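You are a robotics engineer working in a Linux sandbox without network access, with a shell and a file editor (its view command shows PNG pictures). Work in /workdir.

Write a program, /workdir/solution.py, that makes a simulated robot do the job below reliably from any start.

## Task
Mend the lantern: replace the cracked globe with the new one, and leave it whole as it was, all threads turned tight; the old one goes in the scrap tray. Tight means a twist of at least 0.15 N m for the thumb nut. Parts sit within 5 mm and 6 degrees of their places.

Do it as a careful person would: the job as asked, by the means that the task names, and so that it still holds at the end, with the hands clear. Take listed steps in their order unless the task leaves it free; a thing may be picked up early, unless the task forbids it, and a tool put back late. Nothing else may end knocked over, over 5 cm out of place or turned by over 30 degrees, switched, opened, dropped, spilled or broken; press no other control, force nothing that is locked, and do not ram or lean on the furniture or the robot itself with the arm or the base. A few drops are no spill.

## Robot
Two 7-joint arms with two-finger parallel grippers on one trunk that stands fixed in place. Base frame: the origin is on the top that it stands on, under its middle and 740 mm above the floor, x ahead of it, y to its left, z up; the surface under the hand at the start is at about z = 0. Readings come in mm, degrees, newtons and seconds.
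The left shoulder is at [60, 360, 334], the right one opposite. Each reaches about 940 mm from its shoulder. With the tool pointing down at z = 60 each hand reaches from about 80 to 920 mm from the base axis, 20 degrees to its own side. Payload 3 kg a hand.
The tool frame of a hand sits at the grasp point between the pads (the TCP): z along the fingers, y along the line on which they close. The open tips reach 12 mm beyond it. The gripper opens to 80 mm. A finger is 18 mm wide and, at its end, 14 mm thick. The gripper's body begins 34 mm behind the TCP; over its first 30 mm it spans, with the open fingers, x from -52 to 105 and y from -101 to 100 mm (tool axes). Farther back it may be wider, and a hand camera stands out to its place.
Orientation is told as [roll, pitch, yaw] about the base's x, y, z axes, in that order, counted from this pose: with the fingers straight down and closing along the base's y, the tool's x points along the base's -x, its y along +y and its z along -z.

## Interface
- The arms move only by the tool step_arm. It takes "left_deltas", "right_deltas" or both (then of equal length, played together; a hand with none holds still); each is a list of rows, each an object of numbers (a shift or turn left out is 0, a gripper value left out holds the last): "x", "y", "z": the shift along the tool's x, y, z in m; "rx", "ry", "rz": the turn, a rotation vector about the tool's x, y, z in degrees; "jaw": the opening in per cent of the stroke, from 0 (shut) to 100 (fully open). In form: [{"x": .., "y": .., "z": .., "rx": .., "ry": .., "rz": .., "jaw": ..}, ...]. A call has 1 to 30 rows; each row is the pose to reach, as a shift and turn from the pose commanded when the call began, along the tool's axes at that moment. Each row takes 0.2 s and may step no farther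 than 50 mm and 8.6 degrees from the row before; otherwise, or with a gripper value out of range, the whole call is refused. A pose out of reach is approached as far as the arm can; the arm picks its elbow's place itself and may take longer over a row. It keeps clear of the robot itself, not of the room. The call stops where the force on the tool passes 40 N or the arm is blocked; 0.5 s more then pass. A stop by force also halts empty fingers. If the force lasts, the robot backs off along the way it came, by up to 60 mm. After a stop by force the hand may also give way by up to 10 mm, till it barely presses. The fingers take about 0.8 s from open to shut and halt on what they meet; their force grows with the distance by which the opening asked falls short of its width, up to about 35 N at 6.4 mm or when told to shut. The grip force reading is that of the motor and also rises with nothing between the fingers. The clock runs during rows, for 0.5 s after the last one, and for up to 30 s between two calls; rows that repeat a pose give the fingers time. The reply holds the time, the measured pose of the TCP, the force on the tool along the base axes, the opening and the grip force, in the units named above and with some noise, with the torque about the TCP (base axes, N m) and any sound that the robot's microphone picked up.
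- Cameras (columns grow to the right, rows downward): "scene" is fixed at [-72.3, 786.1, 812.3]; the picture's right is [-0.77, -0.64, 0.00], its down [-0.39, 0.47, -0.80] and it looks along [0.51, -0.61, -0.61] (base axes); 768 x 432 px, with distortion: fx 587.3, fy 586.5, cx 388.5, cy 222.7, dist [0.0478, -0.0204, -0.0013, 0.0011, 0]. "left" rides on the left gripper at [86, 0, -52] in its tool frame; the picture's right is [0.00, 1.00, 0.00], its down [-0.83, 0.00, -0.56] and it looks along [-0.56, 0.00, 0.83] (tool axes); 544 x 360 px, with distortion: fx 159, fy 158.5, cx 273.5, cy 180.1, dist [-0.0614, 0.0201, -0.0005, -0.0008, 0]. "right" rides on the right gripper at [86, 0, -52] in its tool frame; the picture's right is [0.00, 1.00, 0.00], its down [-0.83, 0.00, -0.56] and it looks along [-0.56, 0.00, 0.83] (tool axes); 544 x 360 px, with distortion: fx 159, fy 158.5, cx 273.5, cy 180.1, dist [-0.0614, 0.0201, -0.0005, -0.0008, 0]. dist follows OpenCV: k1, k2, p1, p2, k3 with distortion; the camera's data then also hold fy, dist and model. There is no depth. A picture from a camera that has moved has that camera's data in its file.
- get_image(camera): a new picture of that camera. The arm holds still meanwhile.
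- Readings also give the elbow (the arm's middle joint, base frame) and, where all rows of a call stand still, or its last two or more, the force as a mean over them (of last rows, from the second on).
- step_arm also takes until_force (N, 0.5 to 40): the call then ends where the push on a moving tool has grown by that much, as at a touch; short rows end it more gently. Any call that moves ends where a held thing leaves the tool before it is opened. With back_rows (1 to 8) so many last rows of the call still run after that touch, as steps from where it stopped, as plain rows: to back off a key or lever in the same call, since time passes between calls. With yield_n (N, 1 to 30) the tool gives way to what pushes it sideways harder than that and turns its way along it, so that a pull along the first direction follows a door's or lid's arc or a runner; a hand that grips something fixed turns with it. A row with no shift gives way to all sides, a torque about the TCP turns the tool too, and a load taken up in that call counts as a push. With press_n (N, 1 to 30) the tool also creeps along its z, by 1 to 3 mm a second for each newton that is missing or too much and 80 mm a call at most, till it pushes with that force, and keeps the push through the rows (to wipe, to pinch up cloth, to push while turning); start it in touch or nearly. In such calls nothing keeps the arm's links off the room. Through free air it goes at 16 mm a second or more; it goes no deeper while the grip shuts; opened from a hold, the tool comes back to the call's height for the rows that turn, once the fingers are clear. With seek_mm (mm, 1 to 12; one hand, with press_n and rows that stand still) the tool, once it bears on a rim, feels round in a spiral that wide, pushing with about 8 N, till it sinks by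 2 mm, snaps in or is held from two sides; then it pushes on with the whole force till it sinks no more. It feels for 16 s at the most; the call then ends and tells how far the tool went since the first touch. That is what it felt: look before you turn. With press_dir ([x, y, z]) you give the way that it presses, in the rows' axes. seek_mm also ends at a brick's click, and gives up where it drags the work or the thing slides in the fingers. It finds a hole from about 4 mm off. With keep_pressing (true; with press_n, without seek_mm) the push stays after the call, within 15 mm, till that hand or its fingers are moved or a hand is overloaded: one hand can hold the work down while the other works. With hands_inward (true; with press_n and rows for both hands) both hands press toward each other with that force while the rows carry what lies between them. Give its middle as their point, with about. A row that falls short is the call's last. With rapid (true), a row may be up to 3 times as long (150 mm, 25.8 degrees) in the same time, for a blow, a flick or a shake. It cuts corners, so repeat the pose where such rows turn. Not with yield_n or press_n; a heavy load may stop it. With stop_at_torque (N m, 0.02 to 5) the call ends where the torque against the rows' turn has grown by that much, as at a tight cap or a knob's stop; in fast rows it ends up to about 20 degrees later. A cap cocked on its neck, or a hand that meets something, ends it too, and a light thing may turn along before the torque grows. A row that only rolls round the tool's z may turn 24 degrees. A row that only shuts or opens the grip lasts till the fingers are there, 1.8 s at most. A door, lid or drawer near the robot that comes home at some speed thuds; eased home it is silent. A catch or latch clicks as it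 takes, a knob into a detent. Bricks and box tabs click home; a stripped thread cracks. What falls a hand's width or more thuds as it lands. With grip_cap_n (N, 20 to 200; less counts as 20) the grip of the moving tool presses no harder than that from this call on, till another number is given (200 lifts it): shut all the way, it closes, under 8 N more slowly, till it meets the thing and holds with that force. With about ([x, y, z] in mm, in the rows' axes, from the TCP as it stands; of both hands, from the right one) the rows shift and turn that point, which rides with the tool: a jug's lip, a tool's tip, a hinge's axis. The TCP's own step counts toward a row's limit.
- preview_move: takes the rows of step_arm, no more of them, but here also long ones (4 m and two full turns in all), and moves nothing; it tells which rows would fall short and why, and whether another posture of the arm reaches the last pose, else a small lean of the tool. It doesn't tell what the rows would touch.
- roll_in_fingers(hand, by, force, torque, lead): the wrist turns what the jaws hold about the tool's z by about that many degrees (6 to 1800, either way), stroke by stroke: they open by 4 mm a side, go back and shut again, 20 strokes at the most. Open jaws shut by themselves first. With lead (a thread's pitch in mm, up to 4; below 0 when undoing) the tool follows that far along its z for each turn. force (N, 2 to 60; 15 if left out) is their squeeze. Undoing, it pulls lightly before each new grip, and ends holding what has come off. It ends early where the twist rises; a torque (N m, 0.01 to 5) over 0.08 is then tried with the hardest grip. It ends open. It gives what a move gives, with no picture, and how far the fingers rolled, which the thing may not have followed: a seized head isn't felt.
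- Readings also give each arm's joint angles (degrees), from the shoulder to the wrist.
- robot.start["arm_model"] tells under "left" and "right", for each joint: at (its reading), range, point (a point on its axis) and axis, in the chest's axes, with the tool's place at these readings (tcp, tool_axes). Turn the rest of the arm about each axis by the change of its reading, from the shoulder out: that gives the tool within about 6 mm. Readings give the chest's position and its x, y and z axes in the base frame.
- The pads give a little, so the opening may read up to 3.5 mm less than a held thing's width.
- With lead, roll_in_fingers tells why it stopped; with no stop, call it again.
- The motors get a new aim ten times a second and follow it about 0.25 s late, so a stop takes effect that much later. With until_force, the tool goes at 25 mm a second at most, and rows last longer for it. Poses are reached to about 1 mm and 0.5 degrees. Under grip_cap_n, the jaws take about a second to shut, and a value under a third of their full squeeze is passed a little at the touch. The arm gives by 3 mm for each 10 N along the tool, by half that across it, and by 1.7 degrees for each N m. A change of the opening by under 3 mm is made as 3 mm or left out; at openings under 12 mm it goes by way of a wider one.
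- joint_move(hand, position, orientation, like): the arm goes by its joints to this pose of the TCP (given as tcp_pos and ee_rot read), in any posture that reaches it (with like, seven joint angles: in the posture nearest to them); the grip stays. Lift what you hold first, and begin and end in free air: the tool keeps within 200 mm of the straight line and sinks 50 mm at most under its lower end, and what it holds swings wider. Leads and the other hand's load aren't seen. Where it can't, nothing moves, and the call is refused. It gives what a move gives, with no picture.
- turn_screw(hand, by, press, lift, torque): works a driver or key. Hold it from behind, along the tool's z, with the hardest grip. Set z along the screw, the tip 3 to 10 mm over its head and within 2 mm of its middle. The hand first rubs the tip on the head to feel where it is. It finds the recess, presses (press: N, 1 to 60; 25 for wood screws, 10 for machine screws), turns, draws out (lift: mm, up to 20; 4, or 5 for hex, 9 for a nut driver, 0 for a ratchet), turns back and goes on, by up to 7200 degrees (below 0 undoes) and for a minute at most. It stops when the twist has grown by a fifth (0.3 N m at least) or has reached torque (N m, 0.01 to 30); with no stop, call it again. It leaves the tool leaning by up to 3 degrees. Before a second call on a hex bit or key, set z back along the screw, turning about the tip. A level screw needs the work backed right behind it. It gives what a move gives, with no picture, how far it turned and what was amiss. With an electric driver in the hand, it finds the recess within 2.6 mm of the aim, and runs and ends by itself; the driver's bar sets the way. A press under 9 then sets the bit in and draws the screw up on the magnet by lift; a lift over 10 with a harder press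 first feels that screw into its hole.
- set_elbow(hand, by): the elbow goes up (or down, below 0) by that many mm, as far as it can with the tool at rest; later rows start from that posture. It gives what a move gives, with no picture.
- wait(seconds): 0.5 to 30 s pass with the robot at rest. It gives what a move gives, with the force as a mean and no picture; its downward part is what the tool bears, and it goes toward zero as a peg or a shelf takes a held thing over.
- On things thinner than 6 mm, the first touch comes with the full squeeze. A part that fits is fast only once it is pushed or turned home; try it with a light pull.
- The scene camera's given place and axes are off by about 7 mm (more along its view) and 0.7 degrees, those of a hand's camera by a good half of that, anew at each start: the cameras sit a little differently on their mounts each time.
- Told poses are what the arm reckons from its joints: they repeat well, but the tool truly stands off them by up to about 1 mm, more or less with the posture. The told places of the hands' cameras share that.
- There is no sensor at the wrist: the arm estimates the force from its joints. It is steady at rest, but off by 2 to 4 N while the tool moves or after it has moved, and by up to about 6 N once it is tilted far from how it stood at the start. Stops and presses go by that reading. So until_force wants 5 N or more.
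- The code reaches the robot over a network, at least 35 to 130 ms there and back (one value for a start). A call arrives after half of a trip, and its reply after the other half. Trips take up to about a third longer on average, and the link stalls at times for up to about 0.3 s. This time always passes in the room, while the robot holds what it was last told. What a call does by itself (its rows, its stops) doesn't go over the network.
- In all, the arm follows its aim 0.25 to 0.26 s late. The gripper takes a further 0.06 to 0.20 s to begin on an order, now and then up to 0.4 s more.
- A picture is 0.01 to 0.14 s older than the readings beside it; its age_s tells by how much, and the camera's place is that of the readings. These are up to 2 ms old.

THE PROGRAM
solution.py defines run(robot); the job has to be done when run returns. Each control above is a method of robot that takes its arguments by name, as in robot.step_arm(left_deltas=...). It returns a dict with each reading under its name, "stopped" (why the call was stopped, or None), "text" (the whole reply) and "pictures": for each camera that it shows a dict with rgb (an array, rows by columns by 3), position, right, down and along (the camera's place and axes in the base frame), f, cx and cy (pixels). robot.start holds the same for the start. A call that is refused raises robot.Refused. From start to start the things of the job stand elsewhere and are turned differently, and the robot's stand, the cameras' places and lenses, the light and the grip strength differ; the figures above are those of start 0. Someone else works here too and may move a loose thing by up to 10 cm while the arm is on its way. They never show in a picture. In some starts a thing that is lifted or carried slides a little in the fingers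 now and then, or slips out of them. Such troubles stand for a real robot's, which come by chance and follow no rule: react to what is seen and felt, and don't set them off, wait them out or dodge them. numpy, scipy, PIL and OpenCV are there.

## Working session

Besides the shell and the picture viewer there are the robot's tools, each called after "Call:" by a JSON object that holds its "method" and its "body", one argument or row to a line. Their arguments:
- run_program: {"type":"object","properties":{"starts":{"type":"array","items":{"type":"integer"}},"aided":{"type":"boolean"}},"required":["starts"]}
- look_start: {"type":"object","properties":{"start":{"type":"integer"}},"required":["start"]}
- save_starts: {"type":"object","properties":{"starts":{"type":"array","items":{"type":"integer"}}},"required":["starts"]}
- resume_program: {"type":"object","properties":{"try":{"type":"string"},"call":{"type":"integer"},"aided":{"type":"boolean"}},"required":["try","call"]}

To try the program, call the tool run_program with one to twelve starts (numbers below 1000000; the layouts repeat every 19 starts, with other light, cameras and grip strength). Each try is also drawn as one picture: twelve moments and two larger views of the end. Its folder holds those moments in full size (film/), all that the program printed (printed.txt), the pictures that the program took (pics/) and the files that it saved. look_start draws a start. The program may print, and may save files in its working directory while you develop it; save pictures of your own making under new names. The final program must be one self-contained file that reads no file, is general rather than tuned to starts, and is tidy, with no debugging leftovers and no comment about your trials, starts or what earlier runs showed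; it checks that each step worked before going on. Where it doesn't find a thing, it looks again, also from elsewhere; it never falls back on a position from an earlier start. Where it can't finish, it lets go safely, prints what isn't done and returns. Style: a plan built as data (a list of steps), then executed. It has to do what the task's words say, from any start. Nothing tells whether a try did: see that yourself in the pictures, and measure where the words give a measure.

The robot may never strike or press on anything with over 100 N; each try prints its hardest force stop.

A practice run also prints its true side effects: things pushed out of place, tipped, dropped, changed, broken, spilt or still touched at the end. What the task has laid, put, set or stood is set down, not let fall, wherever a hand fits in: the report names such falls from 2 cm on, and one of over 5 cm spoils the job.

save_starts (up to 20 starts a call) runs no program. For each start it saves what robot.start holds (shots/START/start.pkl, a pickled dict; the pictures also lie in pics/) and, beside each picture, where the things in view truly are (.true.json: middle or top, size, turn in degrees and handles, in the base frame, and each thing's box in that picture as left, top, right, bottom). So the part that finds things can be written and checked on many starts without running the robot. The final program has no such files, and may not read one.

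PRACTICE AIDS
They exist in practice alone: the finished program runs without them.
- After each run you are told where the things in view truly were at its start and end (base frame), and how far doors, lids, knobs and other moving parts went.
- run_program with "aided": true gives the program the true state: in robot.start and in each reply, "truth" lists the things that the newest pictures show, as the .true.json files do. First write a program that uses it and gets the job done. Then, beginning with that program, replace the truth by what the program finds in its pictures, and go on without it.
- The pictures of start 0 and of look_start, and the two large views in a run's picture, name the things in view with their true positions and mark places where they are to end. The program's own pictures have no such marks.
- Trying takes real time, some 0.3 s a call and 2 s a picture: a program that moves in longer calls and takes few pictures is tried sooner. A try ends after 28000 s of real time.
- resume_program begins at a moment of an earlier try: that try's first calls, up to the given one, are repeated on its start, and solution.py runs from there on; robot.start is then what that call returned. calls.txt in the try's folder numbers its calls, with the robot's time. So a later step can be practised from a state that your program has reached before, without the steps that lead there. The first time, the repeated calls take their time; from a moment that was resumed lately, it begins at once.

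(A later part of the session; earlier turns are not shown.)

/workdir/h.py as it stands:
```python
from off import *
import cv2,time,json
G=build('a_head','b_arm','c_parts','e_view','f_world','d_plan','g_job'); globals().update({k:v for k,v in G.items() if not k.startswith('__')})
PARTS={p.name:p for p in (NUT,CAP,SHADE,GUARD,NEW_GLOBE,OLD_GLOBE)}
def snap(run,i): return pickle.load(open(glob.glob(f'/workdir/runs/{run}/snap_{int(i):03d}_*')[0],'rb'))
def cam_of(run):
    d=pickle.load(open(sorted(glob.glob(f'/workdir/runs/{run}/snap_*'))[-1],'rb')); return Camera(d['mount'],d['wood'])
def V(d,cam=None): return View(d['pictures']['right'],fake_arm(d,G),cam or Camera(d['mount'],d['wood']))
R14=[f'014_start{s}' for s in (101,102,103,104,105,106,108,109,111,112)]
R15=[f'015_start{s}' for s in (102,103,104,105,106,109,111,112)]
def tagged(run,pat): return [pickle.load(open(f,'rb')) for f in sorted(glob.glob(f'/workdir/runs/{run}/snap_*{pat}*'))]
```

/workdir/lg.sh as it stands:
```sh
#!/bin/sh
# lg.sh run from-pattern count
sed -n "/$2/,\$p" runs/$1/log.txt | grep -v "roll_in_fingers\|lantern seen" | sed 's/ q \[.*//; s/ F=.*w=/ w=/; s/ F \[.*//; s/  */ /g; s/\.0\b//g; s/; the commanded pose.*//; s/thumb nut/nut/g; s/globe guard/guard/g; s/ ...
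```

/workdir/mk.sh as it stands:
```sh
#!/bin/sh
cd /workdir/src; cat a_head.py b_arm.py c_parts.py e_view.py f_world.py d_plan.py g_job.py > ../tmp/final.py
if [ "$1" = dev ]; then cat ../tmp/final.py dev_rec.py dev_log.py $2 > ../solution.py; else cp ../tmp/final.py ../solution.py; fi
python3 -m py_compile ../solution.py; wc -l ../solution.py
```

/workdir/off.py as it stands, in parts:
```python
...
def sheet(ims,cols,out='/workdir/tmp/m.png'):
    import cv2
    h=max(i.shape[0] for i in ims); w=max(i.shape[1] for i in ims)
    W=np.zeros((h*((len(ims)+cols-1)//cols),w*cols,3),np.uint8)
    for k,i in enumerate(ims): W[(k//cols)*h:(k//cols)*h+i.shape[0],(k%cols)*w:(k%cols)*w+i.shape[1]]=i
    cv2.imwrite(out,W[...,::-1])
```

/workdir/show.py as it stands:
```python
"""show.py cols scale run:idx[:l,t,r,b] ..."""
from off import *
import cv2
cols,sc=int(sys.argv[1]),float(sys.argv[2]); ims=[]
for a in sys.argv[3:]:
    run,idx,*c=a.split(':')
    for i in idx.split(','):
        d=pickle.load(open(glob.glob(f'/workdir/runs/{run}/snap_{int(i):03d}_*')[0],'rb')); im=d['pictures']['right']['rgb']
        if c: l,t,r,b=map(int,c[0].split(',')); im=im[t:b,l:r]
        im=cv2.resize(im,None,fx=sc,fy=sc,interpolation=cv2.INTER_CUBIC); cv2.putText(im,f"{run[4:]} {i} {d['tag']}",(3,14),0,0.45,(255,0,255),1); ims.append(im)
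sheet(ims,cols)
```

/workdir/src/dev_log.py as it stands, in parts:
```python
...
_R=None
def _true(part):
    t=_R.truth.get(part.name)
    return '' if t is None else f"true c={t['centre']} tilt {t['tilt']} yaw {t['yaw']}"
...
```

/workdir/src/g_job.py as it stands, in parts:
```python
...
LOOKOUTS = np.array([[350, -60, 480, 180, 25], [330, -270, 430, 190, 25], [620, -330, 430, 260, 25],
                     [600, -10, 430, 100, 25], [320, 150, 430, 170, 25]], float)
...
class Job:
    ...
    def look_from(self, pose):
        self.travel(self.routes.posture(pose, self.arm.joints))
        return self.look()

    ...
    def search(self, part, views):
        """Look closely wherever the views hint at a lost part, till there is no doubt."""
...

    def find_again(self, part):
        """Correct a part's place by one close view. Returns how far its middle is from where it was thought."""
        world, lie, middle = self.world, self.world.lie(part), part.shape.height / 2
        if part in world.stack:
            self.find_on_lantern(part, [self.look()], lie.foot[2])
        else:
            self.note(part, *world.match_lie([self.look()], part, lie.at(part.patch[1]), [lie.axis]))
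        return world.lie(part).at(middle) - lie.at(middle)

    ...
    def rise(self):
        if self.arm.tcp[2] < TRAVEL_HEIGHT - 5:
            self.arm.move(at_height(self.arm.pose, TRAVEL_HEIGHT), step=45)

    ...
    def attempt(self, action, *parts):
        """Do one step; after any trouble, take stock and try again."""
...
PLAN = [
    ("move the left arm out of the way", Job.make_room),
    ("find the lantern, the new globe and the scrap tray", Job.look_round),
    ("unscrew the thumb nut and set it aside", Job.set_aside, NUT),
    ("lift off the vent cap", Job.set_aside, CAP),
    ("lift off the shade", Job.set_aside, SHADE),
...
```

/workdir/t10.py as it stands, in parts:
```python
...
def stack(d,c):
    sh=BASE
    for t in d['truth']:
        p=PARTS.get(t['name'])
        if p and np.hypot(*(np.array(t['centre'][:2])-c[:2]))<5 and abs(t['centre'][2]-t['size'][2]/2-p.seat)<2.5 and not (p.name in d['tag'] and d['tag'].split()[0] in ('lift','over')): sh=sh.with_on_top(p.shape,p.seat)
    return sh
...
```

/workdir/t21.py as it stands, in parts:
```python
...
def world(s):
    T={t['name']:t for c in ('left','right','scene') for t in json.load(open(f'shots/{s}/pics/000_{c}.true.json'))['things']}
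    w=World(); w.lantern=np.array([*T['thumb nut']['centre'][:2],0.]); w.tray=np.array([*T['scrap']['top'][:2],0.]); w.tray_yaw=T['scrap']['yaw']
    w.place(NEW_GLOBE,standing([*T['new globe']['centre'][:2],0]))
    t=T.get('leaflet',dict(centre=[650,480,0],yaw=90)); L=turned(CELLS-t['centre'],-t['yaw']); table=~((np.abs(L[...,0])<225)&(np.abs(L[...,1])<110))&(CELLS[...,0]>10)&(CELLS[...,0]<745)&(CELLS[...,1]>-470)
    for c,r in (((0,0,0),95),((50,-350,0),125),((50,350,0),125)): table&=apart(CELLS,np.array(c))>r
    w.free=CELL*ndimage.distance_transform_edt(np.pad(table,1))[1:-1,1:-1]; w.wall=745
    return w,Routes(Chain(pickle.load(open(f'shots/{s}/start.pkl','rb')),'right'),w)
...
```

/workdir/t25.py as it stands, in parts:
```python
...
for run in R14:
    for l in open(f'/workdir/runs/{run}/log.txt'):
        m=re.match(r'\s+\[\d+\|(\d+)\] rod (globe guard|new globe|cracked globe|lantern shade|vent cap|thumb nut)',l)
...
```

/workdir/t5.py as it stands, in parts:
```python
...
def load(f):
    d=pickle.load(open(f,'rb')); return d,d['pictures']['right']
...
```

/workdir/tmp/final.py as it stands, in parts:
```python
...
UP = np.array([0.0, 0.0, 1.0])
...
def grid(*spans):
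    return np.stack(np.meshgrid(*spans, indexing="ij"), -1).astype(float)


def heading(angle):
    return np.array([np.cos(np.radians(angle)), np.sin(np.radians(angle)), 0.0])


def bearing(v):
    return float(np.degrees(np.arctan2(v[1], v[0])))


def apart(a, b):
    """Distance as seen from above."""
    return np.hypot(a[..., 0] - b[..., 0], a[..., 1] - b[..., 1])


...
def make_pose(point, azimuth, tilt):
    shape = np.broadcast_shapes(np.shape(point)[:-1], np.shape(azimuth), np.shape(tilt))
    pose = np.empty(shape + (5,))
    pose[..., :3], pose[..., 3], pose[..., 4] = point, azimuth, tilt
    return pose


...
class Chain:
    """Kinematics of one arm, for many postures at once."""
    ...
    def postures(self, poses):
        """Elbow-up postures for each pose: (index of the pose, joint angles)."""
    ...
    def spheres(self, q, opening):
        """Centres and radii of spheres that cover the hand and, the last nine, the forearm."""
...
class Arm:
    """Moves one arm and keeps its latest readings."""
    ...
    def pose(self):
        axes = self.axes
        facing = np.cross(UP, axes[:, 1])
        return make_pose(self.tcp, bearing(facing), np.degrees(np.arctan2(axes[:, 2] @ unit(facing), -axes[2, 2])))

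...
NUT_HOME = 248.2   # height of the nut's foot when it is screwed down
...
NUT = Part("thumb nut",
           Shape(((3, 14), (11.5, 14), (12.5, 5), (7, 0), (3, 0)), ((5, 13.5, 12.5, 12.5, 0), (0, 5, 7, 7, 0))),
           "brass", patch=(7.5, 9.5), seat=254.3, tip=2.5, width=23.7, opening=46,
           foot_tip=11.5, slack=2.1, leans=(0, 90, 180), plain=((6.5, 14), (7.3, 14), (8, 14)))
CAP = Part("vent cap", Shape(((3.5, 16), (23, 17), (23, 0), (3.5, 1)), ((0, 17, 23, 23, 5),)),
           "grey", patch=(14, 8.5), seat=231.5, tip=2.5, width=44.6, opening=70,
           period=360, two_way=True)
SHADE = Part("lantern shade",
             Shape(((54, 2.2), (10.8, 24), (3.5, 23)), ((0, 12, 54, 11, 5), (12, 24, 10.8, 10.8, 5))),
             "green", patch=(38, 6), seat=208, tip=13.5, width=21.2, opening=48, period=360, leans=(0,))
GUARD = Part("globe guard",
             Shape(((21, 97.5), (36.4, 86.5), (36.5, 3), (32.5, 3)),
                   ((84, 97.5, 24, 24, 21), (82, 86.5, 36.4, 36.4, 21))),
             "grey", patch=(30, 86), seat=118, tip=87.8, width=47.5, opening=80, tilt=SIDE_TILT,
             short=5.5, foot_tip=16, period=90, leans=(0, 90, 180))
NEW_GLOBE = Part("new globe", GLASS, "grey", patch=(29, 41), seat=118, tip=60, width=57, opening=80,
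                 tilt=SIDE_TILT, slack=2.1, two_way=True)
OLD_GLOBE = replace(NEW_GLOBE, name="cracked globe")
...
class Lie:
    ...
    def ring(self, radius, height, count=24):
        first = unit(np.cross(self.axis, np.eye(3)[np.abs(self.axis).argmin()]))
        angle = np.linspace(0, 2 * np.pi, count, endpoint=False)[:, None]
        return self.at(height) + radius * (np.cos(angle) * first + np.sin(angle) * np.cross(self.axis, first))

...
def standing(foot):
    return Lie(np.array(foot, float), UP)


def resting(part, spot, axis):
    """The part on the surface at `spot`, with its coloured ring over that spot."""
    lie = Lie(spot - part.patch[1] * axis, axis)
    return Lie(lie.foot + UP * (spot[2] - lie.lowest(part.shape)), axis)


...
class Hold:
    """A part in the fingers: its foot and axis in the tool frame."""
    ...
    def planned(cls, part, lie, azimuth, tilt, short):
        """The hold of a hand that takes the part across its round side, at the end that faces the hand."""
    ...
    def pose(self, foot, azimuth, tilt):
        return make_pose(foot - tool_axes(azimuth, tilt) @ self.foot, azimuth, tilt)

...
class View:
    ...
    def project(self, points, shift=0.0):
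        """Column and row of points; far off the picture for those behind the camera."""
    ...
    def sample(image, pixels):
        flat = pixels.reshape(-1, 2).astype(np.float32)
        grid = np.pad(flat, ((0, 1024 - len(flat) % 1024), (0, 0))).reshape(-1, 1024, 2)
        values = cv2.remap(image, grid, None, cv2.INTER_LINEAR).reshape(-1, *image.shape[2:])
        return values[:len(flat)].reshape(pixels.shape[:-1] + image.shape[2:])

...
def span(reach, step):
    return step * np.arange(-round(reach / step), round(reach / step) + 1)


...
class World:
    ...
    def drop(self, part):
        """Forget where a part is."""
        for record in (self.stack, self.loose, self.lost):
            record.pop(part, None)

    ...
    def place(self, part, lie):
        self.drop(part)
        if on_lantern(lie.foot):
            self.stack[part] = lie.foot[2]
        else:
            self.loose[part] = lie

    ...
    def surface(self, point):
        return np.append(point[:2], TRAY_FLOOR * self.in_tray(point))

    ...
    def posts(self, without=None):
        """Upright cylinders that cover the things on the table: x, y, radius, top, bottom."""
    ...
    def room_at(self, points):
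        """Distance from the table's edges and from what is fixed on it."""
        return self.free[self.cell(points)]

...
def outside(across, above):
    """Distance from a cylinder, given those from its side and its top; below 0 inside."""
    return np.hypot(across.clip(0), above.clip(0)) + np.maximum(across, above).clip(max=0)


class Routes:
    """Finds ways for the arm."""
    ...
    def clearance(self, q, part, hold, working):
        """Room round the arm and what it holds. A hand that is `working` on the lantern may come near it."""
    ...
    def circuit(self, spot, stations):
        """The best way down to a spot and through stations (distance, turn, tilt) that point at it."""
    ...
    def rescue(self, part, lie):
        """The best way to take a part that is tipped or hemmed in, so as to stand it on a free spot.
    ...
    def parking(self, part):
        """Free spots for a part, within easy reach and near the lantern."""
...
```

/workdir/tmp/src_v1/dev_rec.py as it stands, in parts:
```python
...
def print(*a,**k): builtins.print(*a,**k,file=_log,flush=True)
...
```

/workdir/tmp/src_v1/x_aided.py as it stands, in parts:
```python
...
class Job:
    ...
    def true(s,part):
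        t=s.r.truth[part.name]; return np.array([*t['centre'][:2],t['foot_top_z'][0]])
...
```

View /workdir/tmp/m.png

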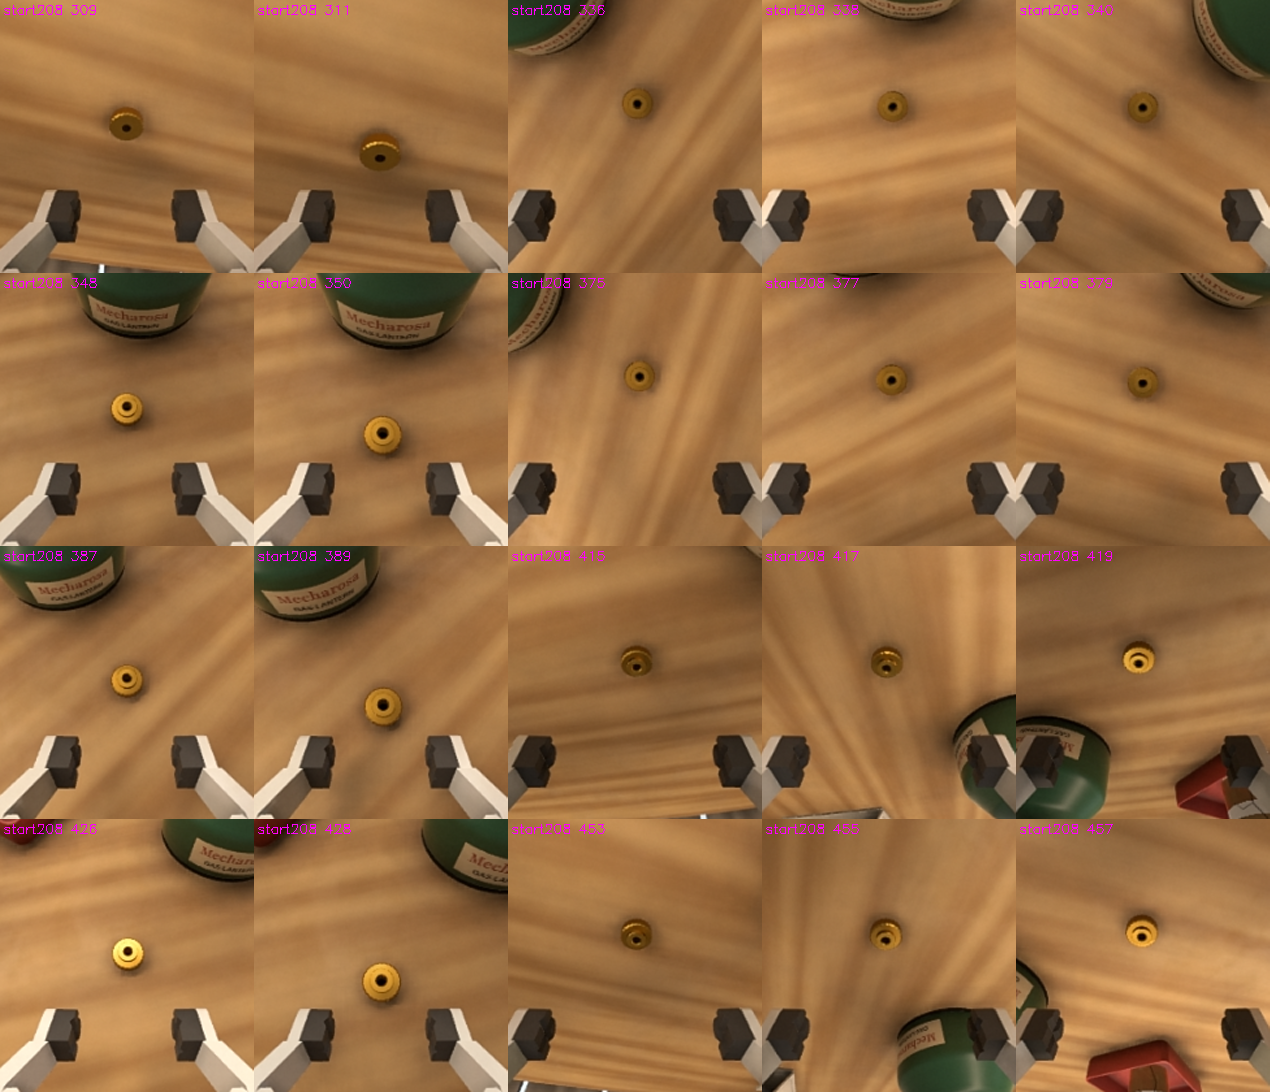

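```bash
cd /workdir; cat > src/x_resume.py <<'E'

def _resumed(robot):
    job=Job(robot); w=job.world; job.arm.jaws(80); job.rise()
    robot.get_image(camera='scene'); job.look_from(LOOKOUTS[0]); T=_R.truth
    axis=np.array(T['gas lantern base']['centre']); w.stack={}; w.lost={}
    for p in (NEW_GLOBE,OLD_GLOBE,GUARD,SHADE,CAP,NUT):
        c=np.array(T[p.name]['centre'],float)
        if apart(c,axis)<8 and c[2]>110: w.stack[p]=NUT_HOME if p is NUT and c[2]<258 else p.seat
        else: w.lost[p]=c
    job.turns={}; w.background=[]
    job.attempt(Job.look_round)
    return job
def _from(k):
    def go(robot):
        job=_resumed(robot)
        for title,*step in PLAN[k:]:
            print(title)
            if not job.attempt(*step): print('GAVE UP'); return
        print('mended')
    return go
E
cat > tmp/x.py <<'E'
TRIES=4
def _exp(robot):
    job=_resumed(robot)
    j=Arm.jaws
    def jaws(self,o):
        j(self,o); r=robot.get_image(camera='right'); print('     jaws',o,self.width,self.pose,_true(NUT))
    Arm.jaws=jaws
    job.attempt(Job.set_aside,NUT)
_run=_exp
E
cat src/x_resume.py tmp/x.py > src/x_now.py; ./mk.sh dev x_now.py
```

```text
1553 ../solution.py
```

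Call:
{"method": "resume_program", "body": {
  "try": "017_start208",
  "call": 294,
  "aided": true
}}

```text
start 208: the program ran to its end; ended at 847 s after 62 calls; force stops 0; side effects: none; picture: runs/020_start208/film.png
truly, at the start (base frame, mm): gas lantern base middle [330.0, 107.0, 129.0], turned -103.0 degrees; new globe middle [350.0, -44.0, 41.0], turned -66.0 degrees; globe guard middle [330.0, 107.0, 167.0], turned -103.0 degrees; lantern shade middle [330.0, 107.0, 220.0], turned -103.0 degrees; vent cap middle [330.0, 107.0, 240.0], turned -103.0 degrees; thumb nut middle [330.0, 107.0, 255.0], turned -103.0 degrees; cracked globe middle [330.0, 107.0, 159.0], turned -103.0 degrees; scrap top [200.0, -106.0, 4.0], turned 42.0 degrees; leaflet middle [604.0, 459.0, 133.0], turned -88.0 degrees
truly, at the end (base frame, mm): gas lantern base middle [328.0, 105.0, 129.0], turned 70.0 degrees; new globe middle [327.0, 105.0, 159.0], turned -61.0 degrees; globe guard middle [326.0, 104.0, 167.0], turned 69.0 degrees; lantern shade middle [327.0, 105.0, 220.0], turned 66.0 degrees; vent cap middle [327.0, 105.0, 240.0], turned 74.0 degrees; thumb nut middle [389.0, -69.0, 7.0], turned -97.0 degrees; cracked globe middle [198.0, -107.0, 45.0], turned 81.0 degrees; scrap top [200.0, -106.0, 4.0], turned 42.0 degrees; scrap tray middle [200.0, -106.0, 15.0], turned 42.0 degrees
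0 troubles 0 slips []
```

```bash
cd /workdir; ./lg.sh 020_start208 '.' 60 200
```

```text
 mount [ 1.4 -3.1 0.1 0.4 -0.1 0.2] [326.3 102.7 0. ] true c=[327, 103, 261] tilt 0
 spots cracked globe [[205, -95], [-50, -245], [-15, -70], [-50, 70], [-50, -195]] true c=[198, -107, 45] tilt 0
 [29|12] lie cracked globe near [205. -95.] c=[205.5 -99.1 33.2] lean 90 az 135 score 0.31 true c=[198, -107, 45] tilt 0
 [37|15] rod cracked globe [326.3 102.7] h 117.9 score 0.12 true c=[198, -107, 45] tilt 0
 [40] reach [326.3 102.7 268.8 330. 0. ] room 0.95
 [44|18] rod nut [326.3 102.7] h 254.3 score 0.62 true c=[327, 103, 261] tilt 0
 [46|19] rod nut [326.3 102.8] h 254.3 score 0.59 true c=[327, 103, 261] tilt 0
 jaws 0 23.9 [329.4 106.6 274.6 70.2 -0.5] true c=[328, 105, 267] tilt 0
 [54] carry to [390. -70. 0.] room 0.95 az 70->-80 tilt -1->0 level 0
 [58] down [390. -70. 0.] True high -0.5
 jaws 46 45.7 [389.9 -69.9 13.9 -80.2 -0.1] true c=[389, -69, 7] tilt 0
 [62|23] lie nut near [390. -70.] c=[388.8 -68.6 7. ] lean 0 az 0 score 0.50 true c=[389, -69, 7] tilt 0
clock 846.9 cpu 14
```

```bash
cd /workdir; grep -H "lie vent cap.*tilt 180" runs/01[3-6]*/log.txt | sed 's/runs.//; s/.log.txt://; s/near.*c=\[/ c=[/' | cut -c1-150 | head -20; echo; grep -H "lie vent cap.*tilt 0" runs/016_start7/log.txt runs/016_start2/log.txt | sed 's/runs.//; s/.log.txt://; s/near.*c=\[/ c=[/' | cut -c1-150 | head
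```

```text
016_start2   [122|40] lie vent cap  c=[567.0, 89.0, 9.0] tilt 180 yaw -69.0
016_start2   [129|43] lie vent cap  c=[567.0, 89.0, 9.0] tilt 180 yaw -69.0
016_start2   [131|44] lie vent cap  c=[567.0, 89.0, 9.0] tilt 180 yaw -69.0
016_start2   [143|46] lie vent cap  c=[569.0, 11.0, 9.0] tilt 180 yaw -70.0
016_start2   [596|203] lie vent cap  c=[569.0, 11.0, 9.0] tilt 180 yaw -70.0
016_start2   [598|204] lie vent cap  c=[569.0, 11.0, 9.0] tilt 180 yaw -70.0
016_start2   [623|212] lie vent cap  c=[468.0, 88.0, 9.0] tilt 180 yaw -62.0
016_start2   [630|215] lie vent cap  c=[468.0, 88.0, 9.0] tilt 180 yaw -62.0
016_start2   [632|216] lie vent cap  c=[468.0, 88.0, 9.0] tilt 180 yaw -62.0
016_start7   [585|196] lie vent cap  c=[465.0, 95.0, 9.0] tilt 180 yaw -134.0

016_start7   [131|46] lie vent cap  c=[318.0, 92.0, 9.0] tilt 0 yaw -50.0
016_start7   [138|49] lie vent cap  c=[318.0, 92.0, 9.0] tilt 0 yaw -50.0
016_start7   [140|50] lie vent cap  c=[318.0, 92.0, 9.0] tilt 0 yaw -50.0
016_start7   [155|54] lie vent cap  c=[585.0, -55.0, 9.0] tilt 0 yaw -20.0
016_start7   [160|56] lie vent cap  c=[585.0, -55.0, 9.0] tilt 0 yaw -20.0
016_start7   [162|57] lie vent cap  c=[629.0, -85.0, 9.0] tilt 0 yaw -9.0
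016_start7   [181|65] lie vent cap  c=[668.0, -111.0, 9.0] tilt 0 yaw -5.0
016_start7   [188|68] lie vent cap  c=[668.0, -111.0, 9.0] tilt 0 yaw -5.0
016_start7   [190|69] lie vent cap  c=[668.0, -111.0, 9.0] tilt 0 yaw -5.0
016_start7   [202|71] lie vent cap  c=[585.0, -55.0, 9.0] tilt 0 yaw -5.0
```

```bash
cd /workdir; python3 show.py 4 3.6 016_start2:40,43,44,204:228,135,318,245 016_start7:46,49,50,69:228,135,318,245
```

```text
(no output)
```

View /workdir/tmp/m.png

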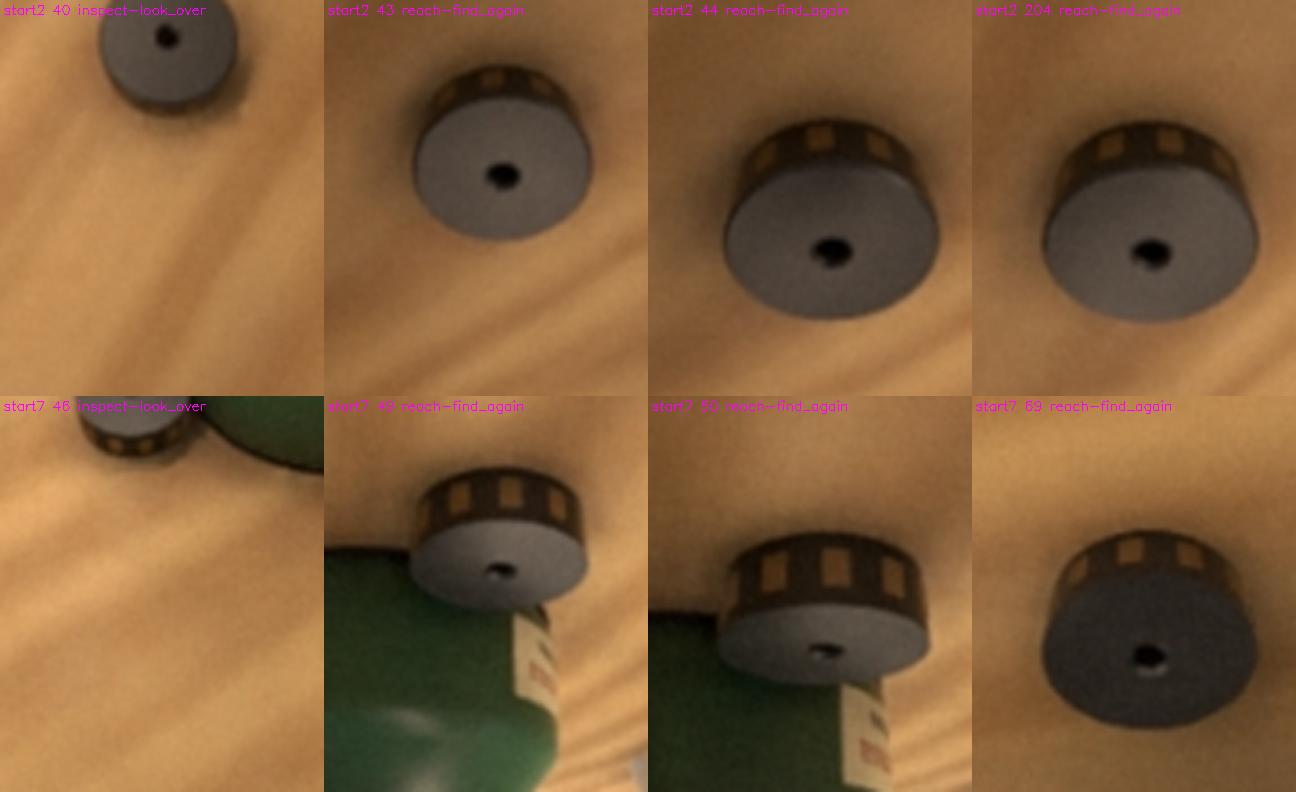

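```bash
cd /workdir; cat > t30.py <<'E'
from h import *
import re
rows=[]
for run in sorted(os.path.basename(r) for r in glob.glob('runs/01[456]_*')):
    for l in open(f'runs/{run}/log.txt'):
        m=re.search(r'\|(\d+)\] lie vent cap.* c=\[(.*?)\] lean 0.*score ([\d.]+) true.*tilt (\d+)',l)
        if m and float(m[3])>0.45: rows.append((run,int(m[1]),np.array(m[2].split(),float),int(m[4])))
ims={0:[],180:[]}; prof={0:[],180:[]}
for run,i,c,t in rows:
    d=snap(run,i)
    if 'find_again' not in d['tag'] or t not in ims: continue
    v=V(d); c=c*[1,1,0]+UP*17
    if np.linalg.norm(v.position-c)>135: continue
    ax=np.linalg.qr(np.array([UP,v.position-c,[1,2,3]]).T)[0].T; e1=ax[1]*np.sign(ax[1]@(v.position-c)); e2=np.cross(UP,e1)
    g=grid(span(26,0.25),span(26,0.25)); P=c+g[...,:1]*e1+g[...,1:]*e2
    im=v.sample(v.picture['rgb'].astype(np.float32),v.project(P)); k=np.median(im[70:140,70:140]); im=(im*130/k).clip(0,255).astype(np.uint8)[54:155,54:155]
    im=cv2.resize(im,None,fx=1.6,fy=1.6); cv2.putText(im,f'{t} {run[9:]} {i}',(2,12),0,0.4,(255,0,255)); ims[t].append(im)
print({k:len(v) for k,v in ims.items()})
sheet(ims[180][:8]+ims[0][::max(1,len(ims[0])//20)][:24],8)
E
python3 t30.py
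```

```text
{0: 25, 180: 3}
```

View /workdir/tmp/m.png

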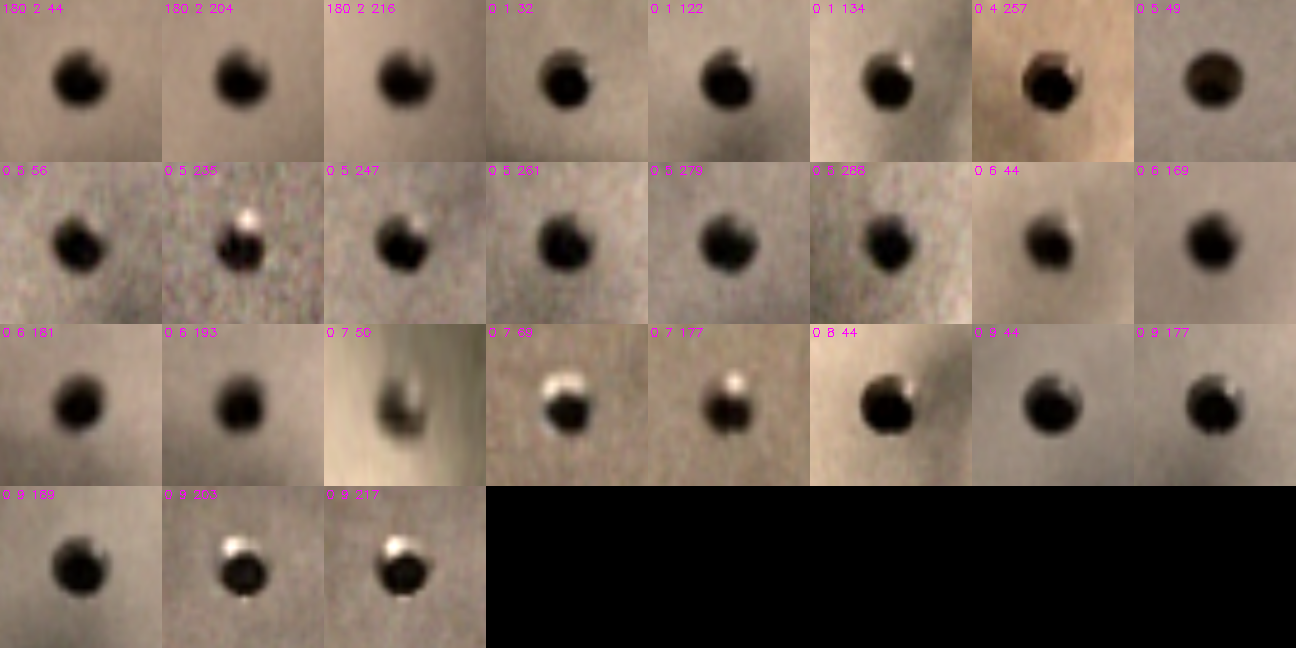

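```bash
cd /workdir; cat >> t30.py <<'E'
out=[]
for run,i,c,t in rows:
    d=snap(run,i)
    if 'find_again' not in d['tag'] or t not in ims: continue
    v=V(d); c=c*[1,1,0]
    if np.linalg.norm(v.position-c-UP*17)>135: continue
    a=bearing(v.position-c); z=np.arange(-3,20.1,0.25); A=np.radians(a+np.arange(-45,45.1,0.5))
    P=c+np.stack(np.broadcast_arrays(22.7*np.cos(A)[None],22.7*np.sin(A)[None],z[:,None]),-1)
    im=v.sample(v.picture['rgb'].astype(np.float32),v.project(P)); f=im[...,0]-im[...,2]
    amp=np.abs(((f-f.mean(1,keepdims=True))*np.exp(12j*A)).mean(1)); w=(amp-amp.max()*.3).clip(0)
    out.append((t,round((w*z).sum()/w.sum(),1),run[9:],i))
print(sorted(out))
E
python3 t30.py
```

```text
{0: 25, 180: 3}
[(0, np.float64(5.2), '6', 44), (0, np.float64(7.8), '1', 134), (0, np.float64(7.8), '6', 193), (0, np.float64(7.9), '4', 257), (0, np.float64(7.9), '7', 177), (0, np.float64(8.0), '5', 247), (0, np.float64(8.0), '5', 279), (0, np.float64(8.0), '6', 169), (0, np.float64(8.0), '6', 181), (0, np.float64(8.0), '8', 44), (0, np.float64(8.0), '9', 177), (0, np.float64(8.0), '9', 217), (0, np.float64(8.0), '9', 231), (0, np.float64(8.1), '1', 32), (0, np.float64(8.1), '1', 122), (0, np.float64(8.1), '5', 56), (0, np.float64(8.1), '7', 50), (0, np.float64(8.1), '9', 44), (0, np.float64(8.2), '5', 235), (0, np.float64(8.2), '5', 261), (0, np.float64(8.2), '7', 69), (0, np.float64(8.3), '5', 288), (0, np.float64(8.3), '9', 203), (0, np.float64(8.4), '5', 49), (0, np.float64(8.4), '9', 189), (180, np.float64(7.3), '2', 44), (180, np.float64(7.3), '2', 204), (180, np.float64(7.3), '2', 216)]
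```

```bash
cd /workdir; cat > t31.py <<'E'
from h import *
import re
def slot(v,c):
    a=bearing(v.position-c); z=np.arange(-3,20.1,0.25); A=np.radians(a+np.arange(-45,45.1,0.5))
    P=c+np.stack(np.broadcast_arrays(22.7*np.cos(A)[None],22.7*np.sin(A)[None],z[:,None]),-1)
    im=v.sample(v.picture['rgb'].astype(np.float32),v.project(P)); f=im[...,0]-im[...,2]
    amp=np.abs(((f-f.mean(1,keepdims=True))*np.exp(12j*A)).mean(1)); w=(amp-amp.max()*.3).clip(0)
    return round(float((w*z).sum()/w.sum()),1),round(float(amp.max()),1),im
ims=[]
for run in sorted(os.path.basename(r) for r in glob.glob('runs/016_*')):
    out=[]
    for l in open(f'runs/{run}/log.txt'):
        m=re.search(r'\|(\d+)\] rod vent cap \[(.*?)\] h ([\d.]+) score ([\d.]+) true.*tilt (\d+)',l)
        if m: c=np.array([*m[2].split(),m[3]],float); k='r'
        else:
            m=re.search(r'\|(\d+)\] lie vent cap.* c=\[(.*?)\] lean (0).*score ([\d.]+) true.*tilt (\d+)',l)
            if not m: continue
            c=np.array(m[2].split(),float)*[1,1,0]; k='t'
        d=snap(run,m[1]); v=V(d)
        if float(m[4])<0.35 or np.linalg.norm(v.position-c-UP*17)>150: continue
        z,a,im=slot(v,c); out.append(f"{k}{m[5]}:{z}")
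        if run[-1] in '27' and np.linalg.norm(v.position-c-UP*17)<135:
            im=cv2.resize((im[::-1]*1.8).clip(0,255).astype(np.uint8),None,fx=1.7,fy=2.5); cv2.putText(im,f'{run[9:]} {out[-1]}',(2,12),0,0.5,(255,0,255)); ims.append(im)
    print(run,*out)
sheet(ims,4)
E
python3 t31.py
```

```text
016_start0 r0:8.5 r0:9.0
016_start1 r0:7.6 r0:8.4 t0:7.6 t0:8.1 t0:7.4 t0:7.9 t0:8.1 t0:7.9 t0:7.8 r1:7.5
016_start2 r0:8.3 r0:8.8 t180:7.2 t180:7.3 t180:7.3 t180:7.3 t180:7.3 t180:7.5 t180:7.3
016_start3 r0:7.9 r0:9.0 r0:7.3 r0:8.3 r0:8.3 r0:9.1 r0:8.6 r0:9.4 r0:8.8 r0:9.6
016_start4 r0:7.8 r0:8.3 t0:8.3 t0:7.8 t0:7.9 r0:8.2
016_start5 r0:7.8 r0:8.5 t0:8.4 t0:7.8 t0:8.1 t0:7.9 t0:8.0 t0:8.2 t0:7.6 t0:8.0 t0:7.9 t0:8.2 t0:7.7 t0:8.0 t0:8.4 t0:8.3
016_start6 r0:8.5 r0:8.4 t0:3.7 t0:5.2 t0:7.9 t0:7.5 t0:8.0 t0:7.9 t0:8.0 t0:7.3 t0:7.8 r0:7.1
016_start7 r0:7.0 r0:8.3 t0:8.2 t0:8.1 t0:8.0 t0:8.0 t0:8.2 t0:8.2 t0:8.1 t0:7.9
016_start8 r0:8.3 r0:8.8 t0:8.0 t0:8.0 t0:7.7
016_start9 r0:7.4 r0:8.7 t0:8.2 t0:8.1 t0:7.9 t0:7.8 t0:8.0 t0:7.8 t0:8.4 t0:7.9 t0:8.3 t0:7.9 t0:8.0 t0:8.2 t0:8.0
```

View /workdir/tmp/m.png

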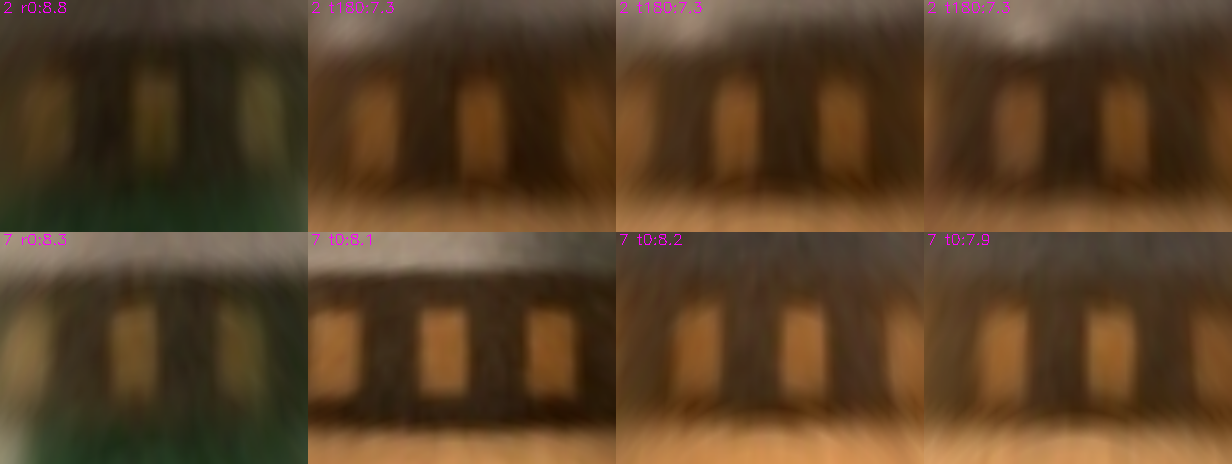

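```bash
cd /workdir; cat > t32.py <<'E'
from t21 import *
rng=np.random.default_rng(int(sys.argv[1])); RP=list(G['OWN_POSTS'])
def prepared(s,part):
    w,R=world(s)
    for p in (NUT,CAP,SHADE,GUARD):
        if p is part: break
        w.place(p,standing(R.parking(p)[0]))
    w.drop(part); return w,R
def sample(s,part,w,R):
    park=R.parking(part)[0]
    for _ in range(1000):
        ax=[UP,-UP if 180 in part.leans else UP,heading(rng.uniform(0,360))][rng.choice(3,p=[.35,.25,.4])]
        lie0=resting(part,np.zeros(3),ax); mid=lie0.at(part.shape.height/2)*[1,1,0]
        pts=np.vstack([lie0.ring(r,h) for r,h in part.shape.circles])-mid
        u=max(0,rng.uniform(-.5,1)); c=w.lantern+(park-w.lantern)*u+heading(rng.uniform(0,360))*rng.uniform(0,230 if abs(ax[2])<.5 else 170)
        P=pts+c
        if w.room_at(P).min()>0 and all(apart(P,np.array(p)).min()>p[2] and apart(c,np.array(p))>p[2]+10 for p in w.posts() if p[4]<pts[:,2].max() and p[3]>0): break
    return Lie(lie0.foot-mid+c+UP*w.surface(c)[2],ax),c
if __name__=='__main__':
  for n in range(int(sys.argv[2])):
    G['OWN_POSTS'][:]=RP
    s=rng.integers(19); part=[NUT,CAP,GUARD][n%3]; w,R=prepared(s,part)
    lie,c=sample(s,part,w,R); w.place(part,lie); t0=time.time(); out=[]
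    L=Routes(Chain(pickle.load(open(f'shots/{s}/start.pkl','rb')),'left'),w); park=R.parking(part); L.parking=lambda p:park
    for X in (R,L):
        look=max(X.circuit(c,st+[part.shape.height,0,0]).room for st in ROUND_A_PART)
        r=X.rescue(part,lie); out.append(f'look {look:.1f} room {r.room:.2f}')
        if look>0.3 and r.room>0.1: break
        G['OWN_POSTS'][:]=[(x,-y,a,b) for x,y,a,b in RP]
    print(s,part.name[-5:],f'lean {lie.lean:.0f}',c[:2].astype(int),'rel',(c-w.lantern)[:2].astype(int),f'd {apart(c,w.lantern):.0f} free {w.room_at(c):.0f}',' | '.join(out),f'{time.time()-t0:.0f}s',flush=True)
E
(timeout 560 python3 t32.py 1 60 > tmp/a.txt & timeout 560 python3 t32.py 2 60 > tmp/b.txt; wait); cat tmp/a.txt tmp/b.txt | wc -l; cat tmp/a.txt tmp/b.txt | grep '|'
```

```text
79
9 t cap lean 0 [360  64] rel [ 69 -58] d 91 free 176 look 0.9 room -inf | look -0.1 room -inf 5s
18 guard lean 90 [ 432 -357] rel [ 103 -464] d 476 free 115 look 1.0 room 0.07 | look -1.6 room -inf 6s
15 t cap lean 0 [156  79] rel [-74 -97] d 122 free 81 look -0.1 room -0.09 | look -0.6 room -inf 7s
1 t cap lean 0 [308 309] rel [-58 102] d 118 free 140 look -0.6 room -inf | look -1.0 room -inf 4s
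1 t cap lean 0 [329 297] rel [-37  90] d 98 free 161 look -0.4 room -inf | look -1.2 room -inf 4s
2 guard lean 90 [457 161] rel [162 -51] d 171 free 70 look 0.6 room -inf | look 0.6 room -inf 2s
18 b nut lean 180 [202 204] rel [-126   97] d 160 free 85 look -0.5 room -0.33 | look -1.2 room -inf 22s
18 t cap lean 0 [163 113] rel [-165    6] d 165 free 107 look -0.1 room -0.07 | look -0.3 room -inf 41s
3 guard lean 90 [458 290] rel [ 86 163] d 185 free 63 look 0.1 room -inf | look -0.5 room -inf 2s
10 t cap lean 90 [508 340] rel [193 130] d 234 free 45 look 0.1 room -inf | look -1.6 room -inf 4s
9 b nut lean 90 [251 308] rel [-39 185] d 190 free 80 look -0.8 room 0.11 | look -1.2 room -inf 28s
15 b nut lean 90 [95 78] rel [-135  -98] d 168 free 32 look 0.2 room -inf | look -0.4 room -inf 4s
4 t cap lean 0 [357   9] rel [-52 -79] d 96 free 260 look 0.8 room -inf | look -0.1 room -inf 5s
14 b nut lean 90 [179 203] rel [-106   34] d 112 free 71 look -0.6 room -inf | look -1.6 room -inf 4s
0 t cap lean 90 [595  82] rel [ 186 -118] d 221 free 103 look 0.2 room 1.00 | look -1.6 room -inf 10s
18 b nut lean 90 [499 220] rel [170 113] d 205 free 16 look 0.0 room -inf | look -1.2 room -inf 4s
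2 guard lean 90 [351 294] rel [56 81] d 100 free 70 look 1.0 room -inf | look -0.3 room -inf 2s
15 t cap lean 0 [182  15] rel [ -48 -161] d 168 free 91 look 0.1 room 0.69 | look -0.2 room -inf 16s
11 guard lean 90 [624 126] rel [132 -52] d 142 free 120 look 0.9 room -inf | look 0.3 room -inf 2s
15 b nut lean 0 [251 285] rel [ 20 108] d 110 free 85 look -0.5 room -inf | look -1.2 room -inf 4s
3 t cap lean 0 [424 241] rel [ 52 114] d 125 free 91 look -0.6 room 0.03 | look -1.4 room -inf 13s
18 b nut lean 180 [404 134] rel [75 27] d 80 free 141 look 0.8 room -0.09 | look -0.4 room -inf 13s
9 t cap lean 0 [372  63] rel [ 81 -59] d 101 free 168 look 1.0 room -inf | look -0.5 room -inf 5s
18 b nut lean 90 [313 215] rel [-15 108] d 109 free 174 look 0.0 room 0.22 | look -0.9 room -inf 7s
```

```bash
cd /workdir; cat > t33.py <<'E'
from t32 import *
def why(X,q,part,opening=None):
    w=X.world; c,r=X.chain.spheres(q[None],opening or (part.opening if part else 80.)); c=c[0]; h=c[:,2]; out=[]
    g=(np.minimum(outside(w.room_at(c),h-FIXED_HEIGHT),w.wall-c[:,0])-r)/AMPLE; out.append((round(g.min(),2),'fixed',int(g.argmin())))
    for i,p in enumerate(np.array([(*p,0) for p in G['OWN_POSTS']]+w.posts(without=part))):
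        g=(outside(apart(c,p)-p[2],np.maximum(h-p[3],p[4]-h))-r)/AMPLE
        if i==0: g=g[:-9]
        out.append((round(g.min(),2),p.astype(int).tolist(),int(g.argmin())))
    return sorted(out,key=lambda o:o[0])[:2]
if __name__=='__main__':
    s=1; w,R=prepared(s,CAP); L=Routes(Chain(pickle.load(open(f'shots/{s}/start.pkl','rb')),'left'),w); G['OWN_POSTS'][:]=[(x,-y,a,b) for x,y,a,b in RP]
    for z in (400,150,15):
        P=make_pose(np.array([308,309.,z]),AZIMUTHS,0); i,q=L.chain.postures(P); print(z,len(q))
        if len(q):
            room=L.clearance(q,CAP,None,False)
            for k in np.argsort(-room)[:3]: print('  ',P[i[k]],q[k].round(),room[k].round(2),why(L,q[k],CAP))
    G['OWN_POSTS'][:]=RP
    for s,c in ((9,[360,64]),(4,[357,9]),(9,[372,63])):
        w,R=prepared(s,CAP); lie=standing([*c,0])
        for tilt in (-35,-25,10,30,45,55):
            hold=Hold.planned(CAP,lie,0,tilt,6); P=hold.pose(lie.foot,AZIMUTHS,tilt); i,q=R.chain.postures(P)
            room=R.clearance(q,CAP,None,False); k=room.argmax(); print(s,P[i[k]].round(),room[k].round(2),why(R,q[k],CAP))
E
python3 t33.py | sed 's/np.float64//g'
```

```text
Traceback (most recent call last):
  File "/workdir/t33.py", line 1, in <module>
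    from t32 import *
  File "/workdir/t32.py", line 2, in <module>
    rng=np.random.default_rng(int(sys.argv[1])); RP=list(G['OWN_POSTS'])
                                  ~~~~~~~~^^^
IndexError: list index out of range
```

```bash
cd /workdir; python3 t33.py 1 | sed 's/np.float64//g'
```

```text
400 91
   [308. 309. 400. 330.   0.] [  41.  -63.  -20.  154.  -18.   87. -177.] 3.82 [((3.82), [60, 360, 90, 420, 0], 5), ((4.44), 'fixed', 22)]
   [308. 309. 400. 330.   0.] [  22.  -59.   -7.  155.   -6.   84. -191.] 3.82 [((3.82), [60, 360, 90, 420, 0], 5), ((3.88), 'fixed', 22)]
   [308. 309. 400.  15.   0.] [  56.  -69.  -29.  153.  -27.   93. -122.] 3.8 [((3.8), [60, 360, 90, 420, 0], 0), ((3.93), 'fixed', 23)]
150 0
15 94
   [308. 309.  15. 330.   0.] [ 77.  24. -40. 164. 101.  16.  87.] -3.75 [((-0.79), [367, 207, 54, 232, 208], 16), ((-0.5), [367, 207, 52, 75, 0], 6)]
   [308. 309.  15.   0.   0.] [ -53.   24.   40.  164. -101.   16.  -94.] -3.75 [((-0.61), [367, 207, 52, 75, 0], 4), ((-0.3), [367, 207, 64, 55, 0], 4)]
   [308. 309.  15. 315.   0.] [ 76.  24. -40. 164. 101.  16.  72.] -3.76 [((-0.85), [367, 207, 40, 85, 0], 6), ((-0.79), [367, 207, 54, 232, 208], 16)]
9 [362.  58.  25. 285. -35.] -0.72 [((-0.72), [442, 82, 29, 82, 0], 0), ((-0.72), [442, 82, 29, 82, 0], 0)]
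9 [360.  58.  17. 270. -25.] -0.34 [((-0.34), [442, 82, 29, 82, 0], 0), ((-0.34), [442, 82, 29, 82, 0], 0)]
9 [366.  64.  16. 180.  10.] -0.36 [((-0.36), [442, 82, 29, 82, 0], 5), ((-0.36), [442, 82, 29, 82, 0], 5)]
9 [360.  58.  17.  90.  30.] -0.33 [((-0.33), [291, 123, 64, 55, 0], 12), ((-0.23), [291, 123, 54, 232, 208], 18)]
9 [360.  58.  17.  90.  45.] -0.38 [((-0.38), [291, 123, 64, 55, 0], 12), ((0.26), [442, 82, 29, 82, 0], 4)]
9 [362.  58.  21. 105.  55.] -0.35 [((-0.35), [442, 82, 29, 82, 0], 15), ((-0.35), [442, 82, 29, 82, 0], 15)]
4 [355.   3.  25. 255. -35.] -0.81 [((-0.81), [320, -60, 29, 82, 0], 2), ((-0.81), [320, -60, 29, 82, 0], 2)]
4 [353.   5.  17. 225. -25.] -0.63 [((-0.63), [320, -60, 29, 82, 0], 7), ((-0.63), [320, -60, 29, 82, 0], 7)]
4 [357.   3.  16.  90.  10.] -0.41 [((-0.41), [410, 89, 42, 125, 95], 6), ((-0.34), [320, -60, 29, 82, 0], 1)]
4 [353.   5.  17.  45.  30.] -0.76 [((-0.76), [320, -60, 29, 82, 0], 3), ((-0.76), [320, -60, 29, 82, 0], 3)]
4 [355.   3.  17.  75.  45.] -1.05 [((-1.05), [320, -60, 29, 82, 0], 2), ((-1.05), [320, -60, 29, 82, 0], 2)]
4 [351.  11.  21. 345.  55.] -1.32 [((-1.32), [320, -60, 29, 82, 0], 15), ((-1.32), [320, -60, 29, 82, 0], 15)]
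9 [372.  57.  25. 270. -35.] -0.77 [((-0.38), [355, -50, 12, 14, 0], 6), ((-0.38), [355, -50, 12, 14, 0], 6)]
9 [372.  57.  17. 270. -25.] -0.34 [((-0.34), [442, 82, 29, 82, 0], 0), ((-0.34), [442, 82, 29, 82, 0], 0)]
9 [378.  63.  16. 180.  10.] -0.68 [((-0.68), [442, 82, 29, 82, 0], 5), ((-0.68), [442, 82, 29, 82, 0], 5)]
9 [372.  57.  17.  90.  30.] -0.19 [((-0.19), [442, 82, 29, 82, 0], 15), ((-0.19), [442, 82, 29, 82, 0], 15)]
9 [372.  57.  17.  90.  45.] -0.17 [((-0.17), [442, 82, 29, 82, 0], 14), ((-0.17), [442, 82, 29, 82, 0], 14)]
9 [372.  57.  21.  90.  55.] -0.19 [((-0.19), [442, 82, 29, 82, 0], 14), ((-0.19), [442, 82, 29, 82, 0], 14)]
```

```bash
cd /workdir; ls runs | cut -c1-3 | uniq -c | tr '\n' ' '; echo; for b in 009 010 011 012 013 014 015; do echo "batch $b"; for r in runs/${b}_*; do f=$r/log.txt; [ -f $f ] || f=$r/printed.txt; awk '/^[a-z]/{t=$0} /slipped|no longer/{print "drop:",t} /SLID/{print "slide:",t}' $f; done | sort | uniq -c; done; echo 017; for r in runs/017_*; do awk '/^[a-z]/{t=$0} /slipped|no longer/{print "drop:",t}' $r/printed.txt; done | sort | uniq -c
```

```text
      1 002       1 003       1 004       1 005       1 006       1 007       1 008       3 009      12 010       1 011       1 012      10 013      10 014       8 015      10 016      12 017       1 018       1 019       1 020 
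batch 009
batch 010
batch 011
batch 012
batch 013
batch 014
      1 drop: lift off the globe guard
      5 drop: put the globe guard back
      1 drop: put the vent cap back
      1 drop: unscrew the thumb nut and set it aside
      1 slide: lift off the globe guard
batch 015
     17 drop: 
      9 slide: 
017
      1 drop: fit the new globe
      1 drop: lift off the globe guard
      2 drop: put the vent cap back
      7 drop: set the thumb nut on its thread
      2 drop: unscrew the thumb nut and set it aside
```

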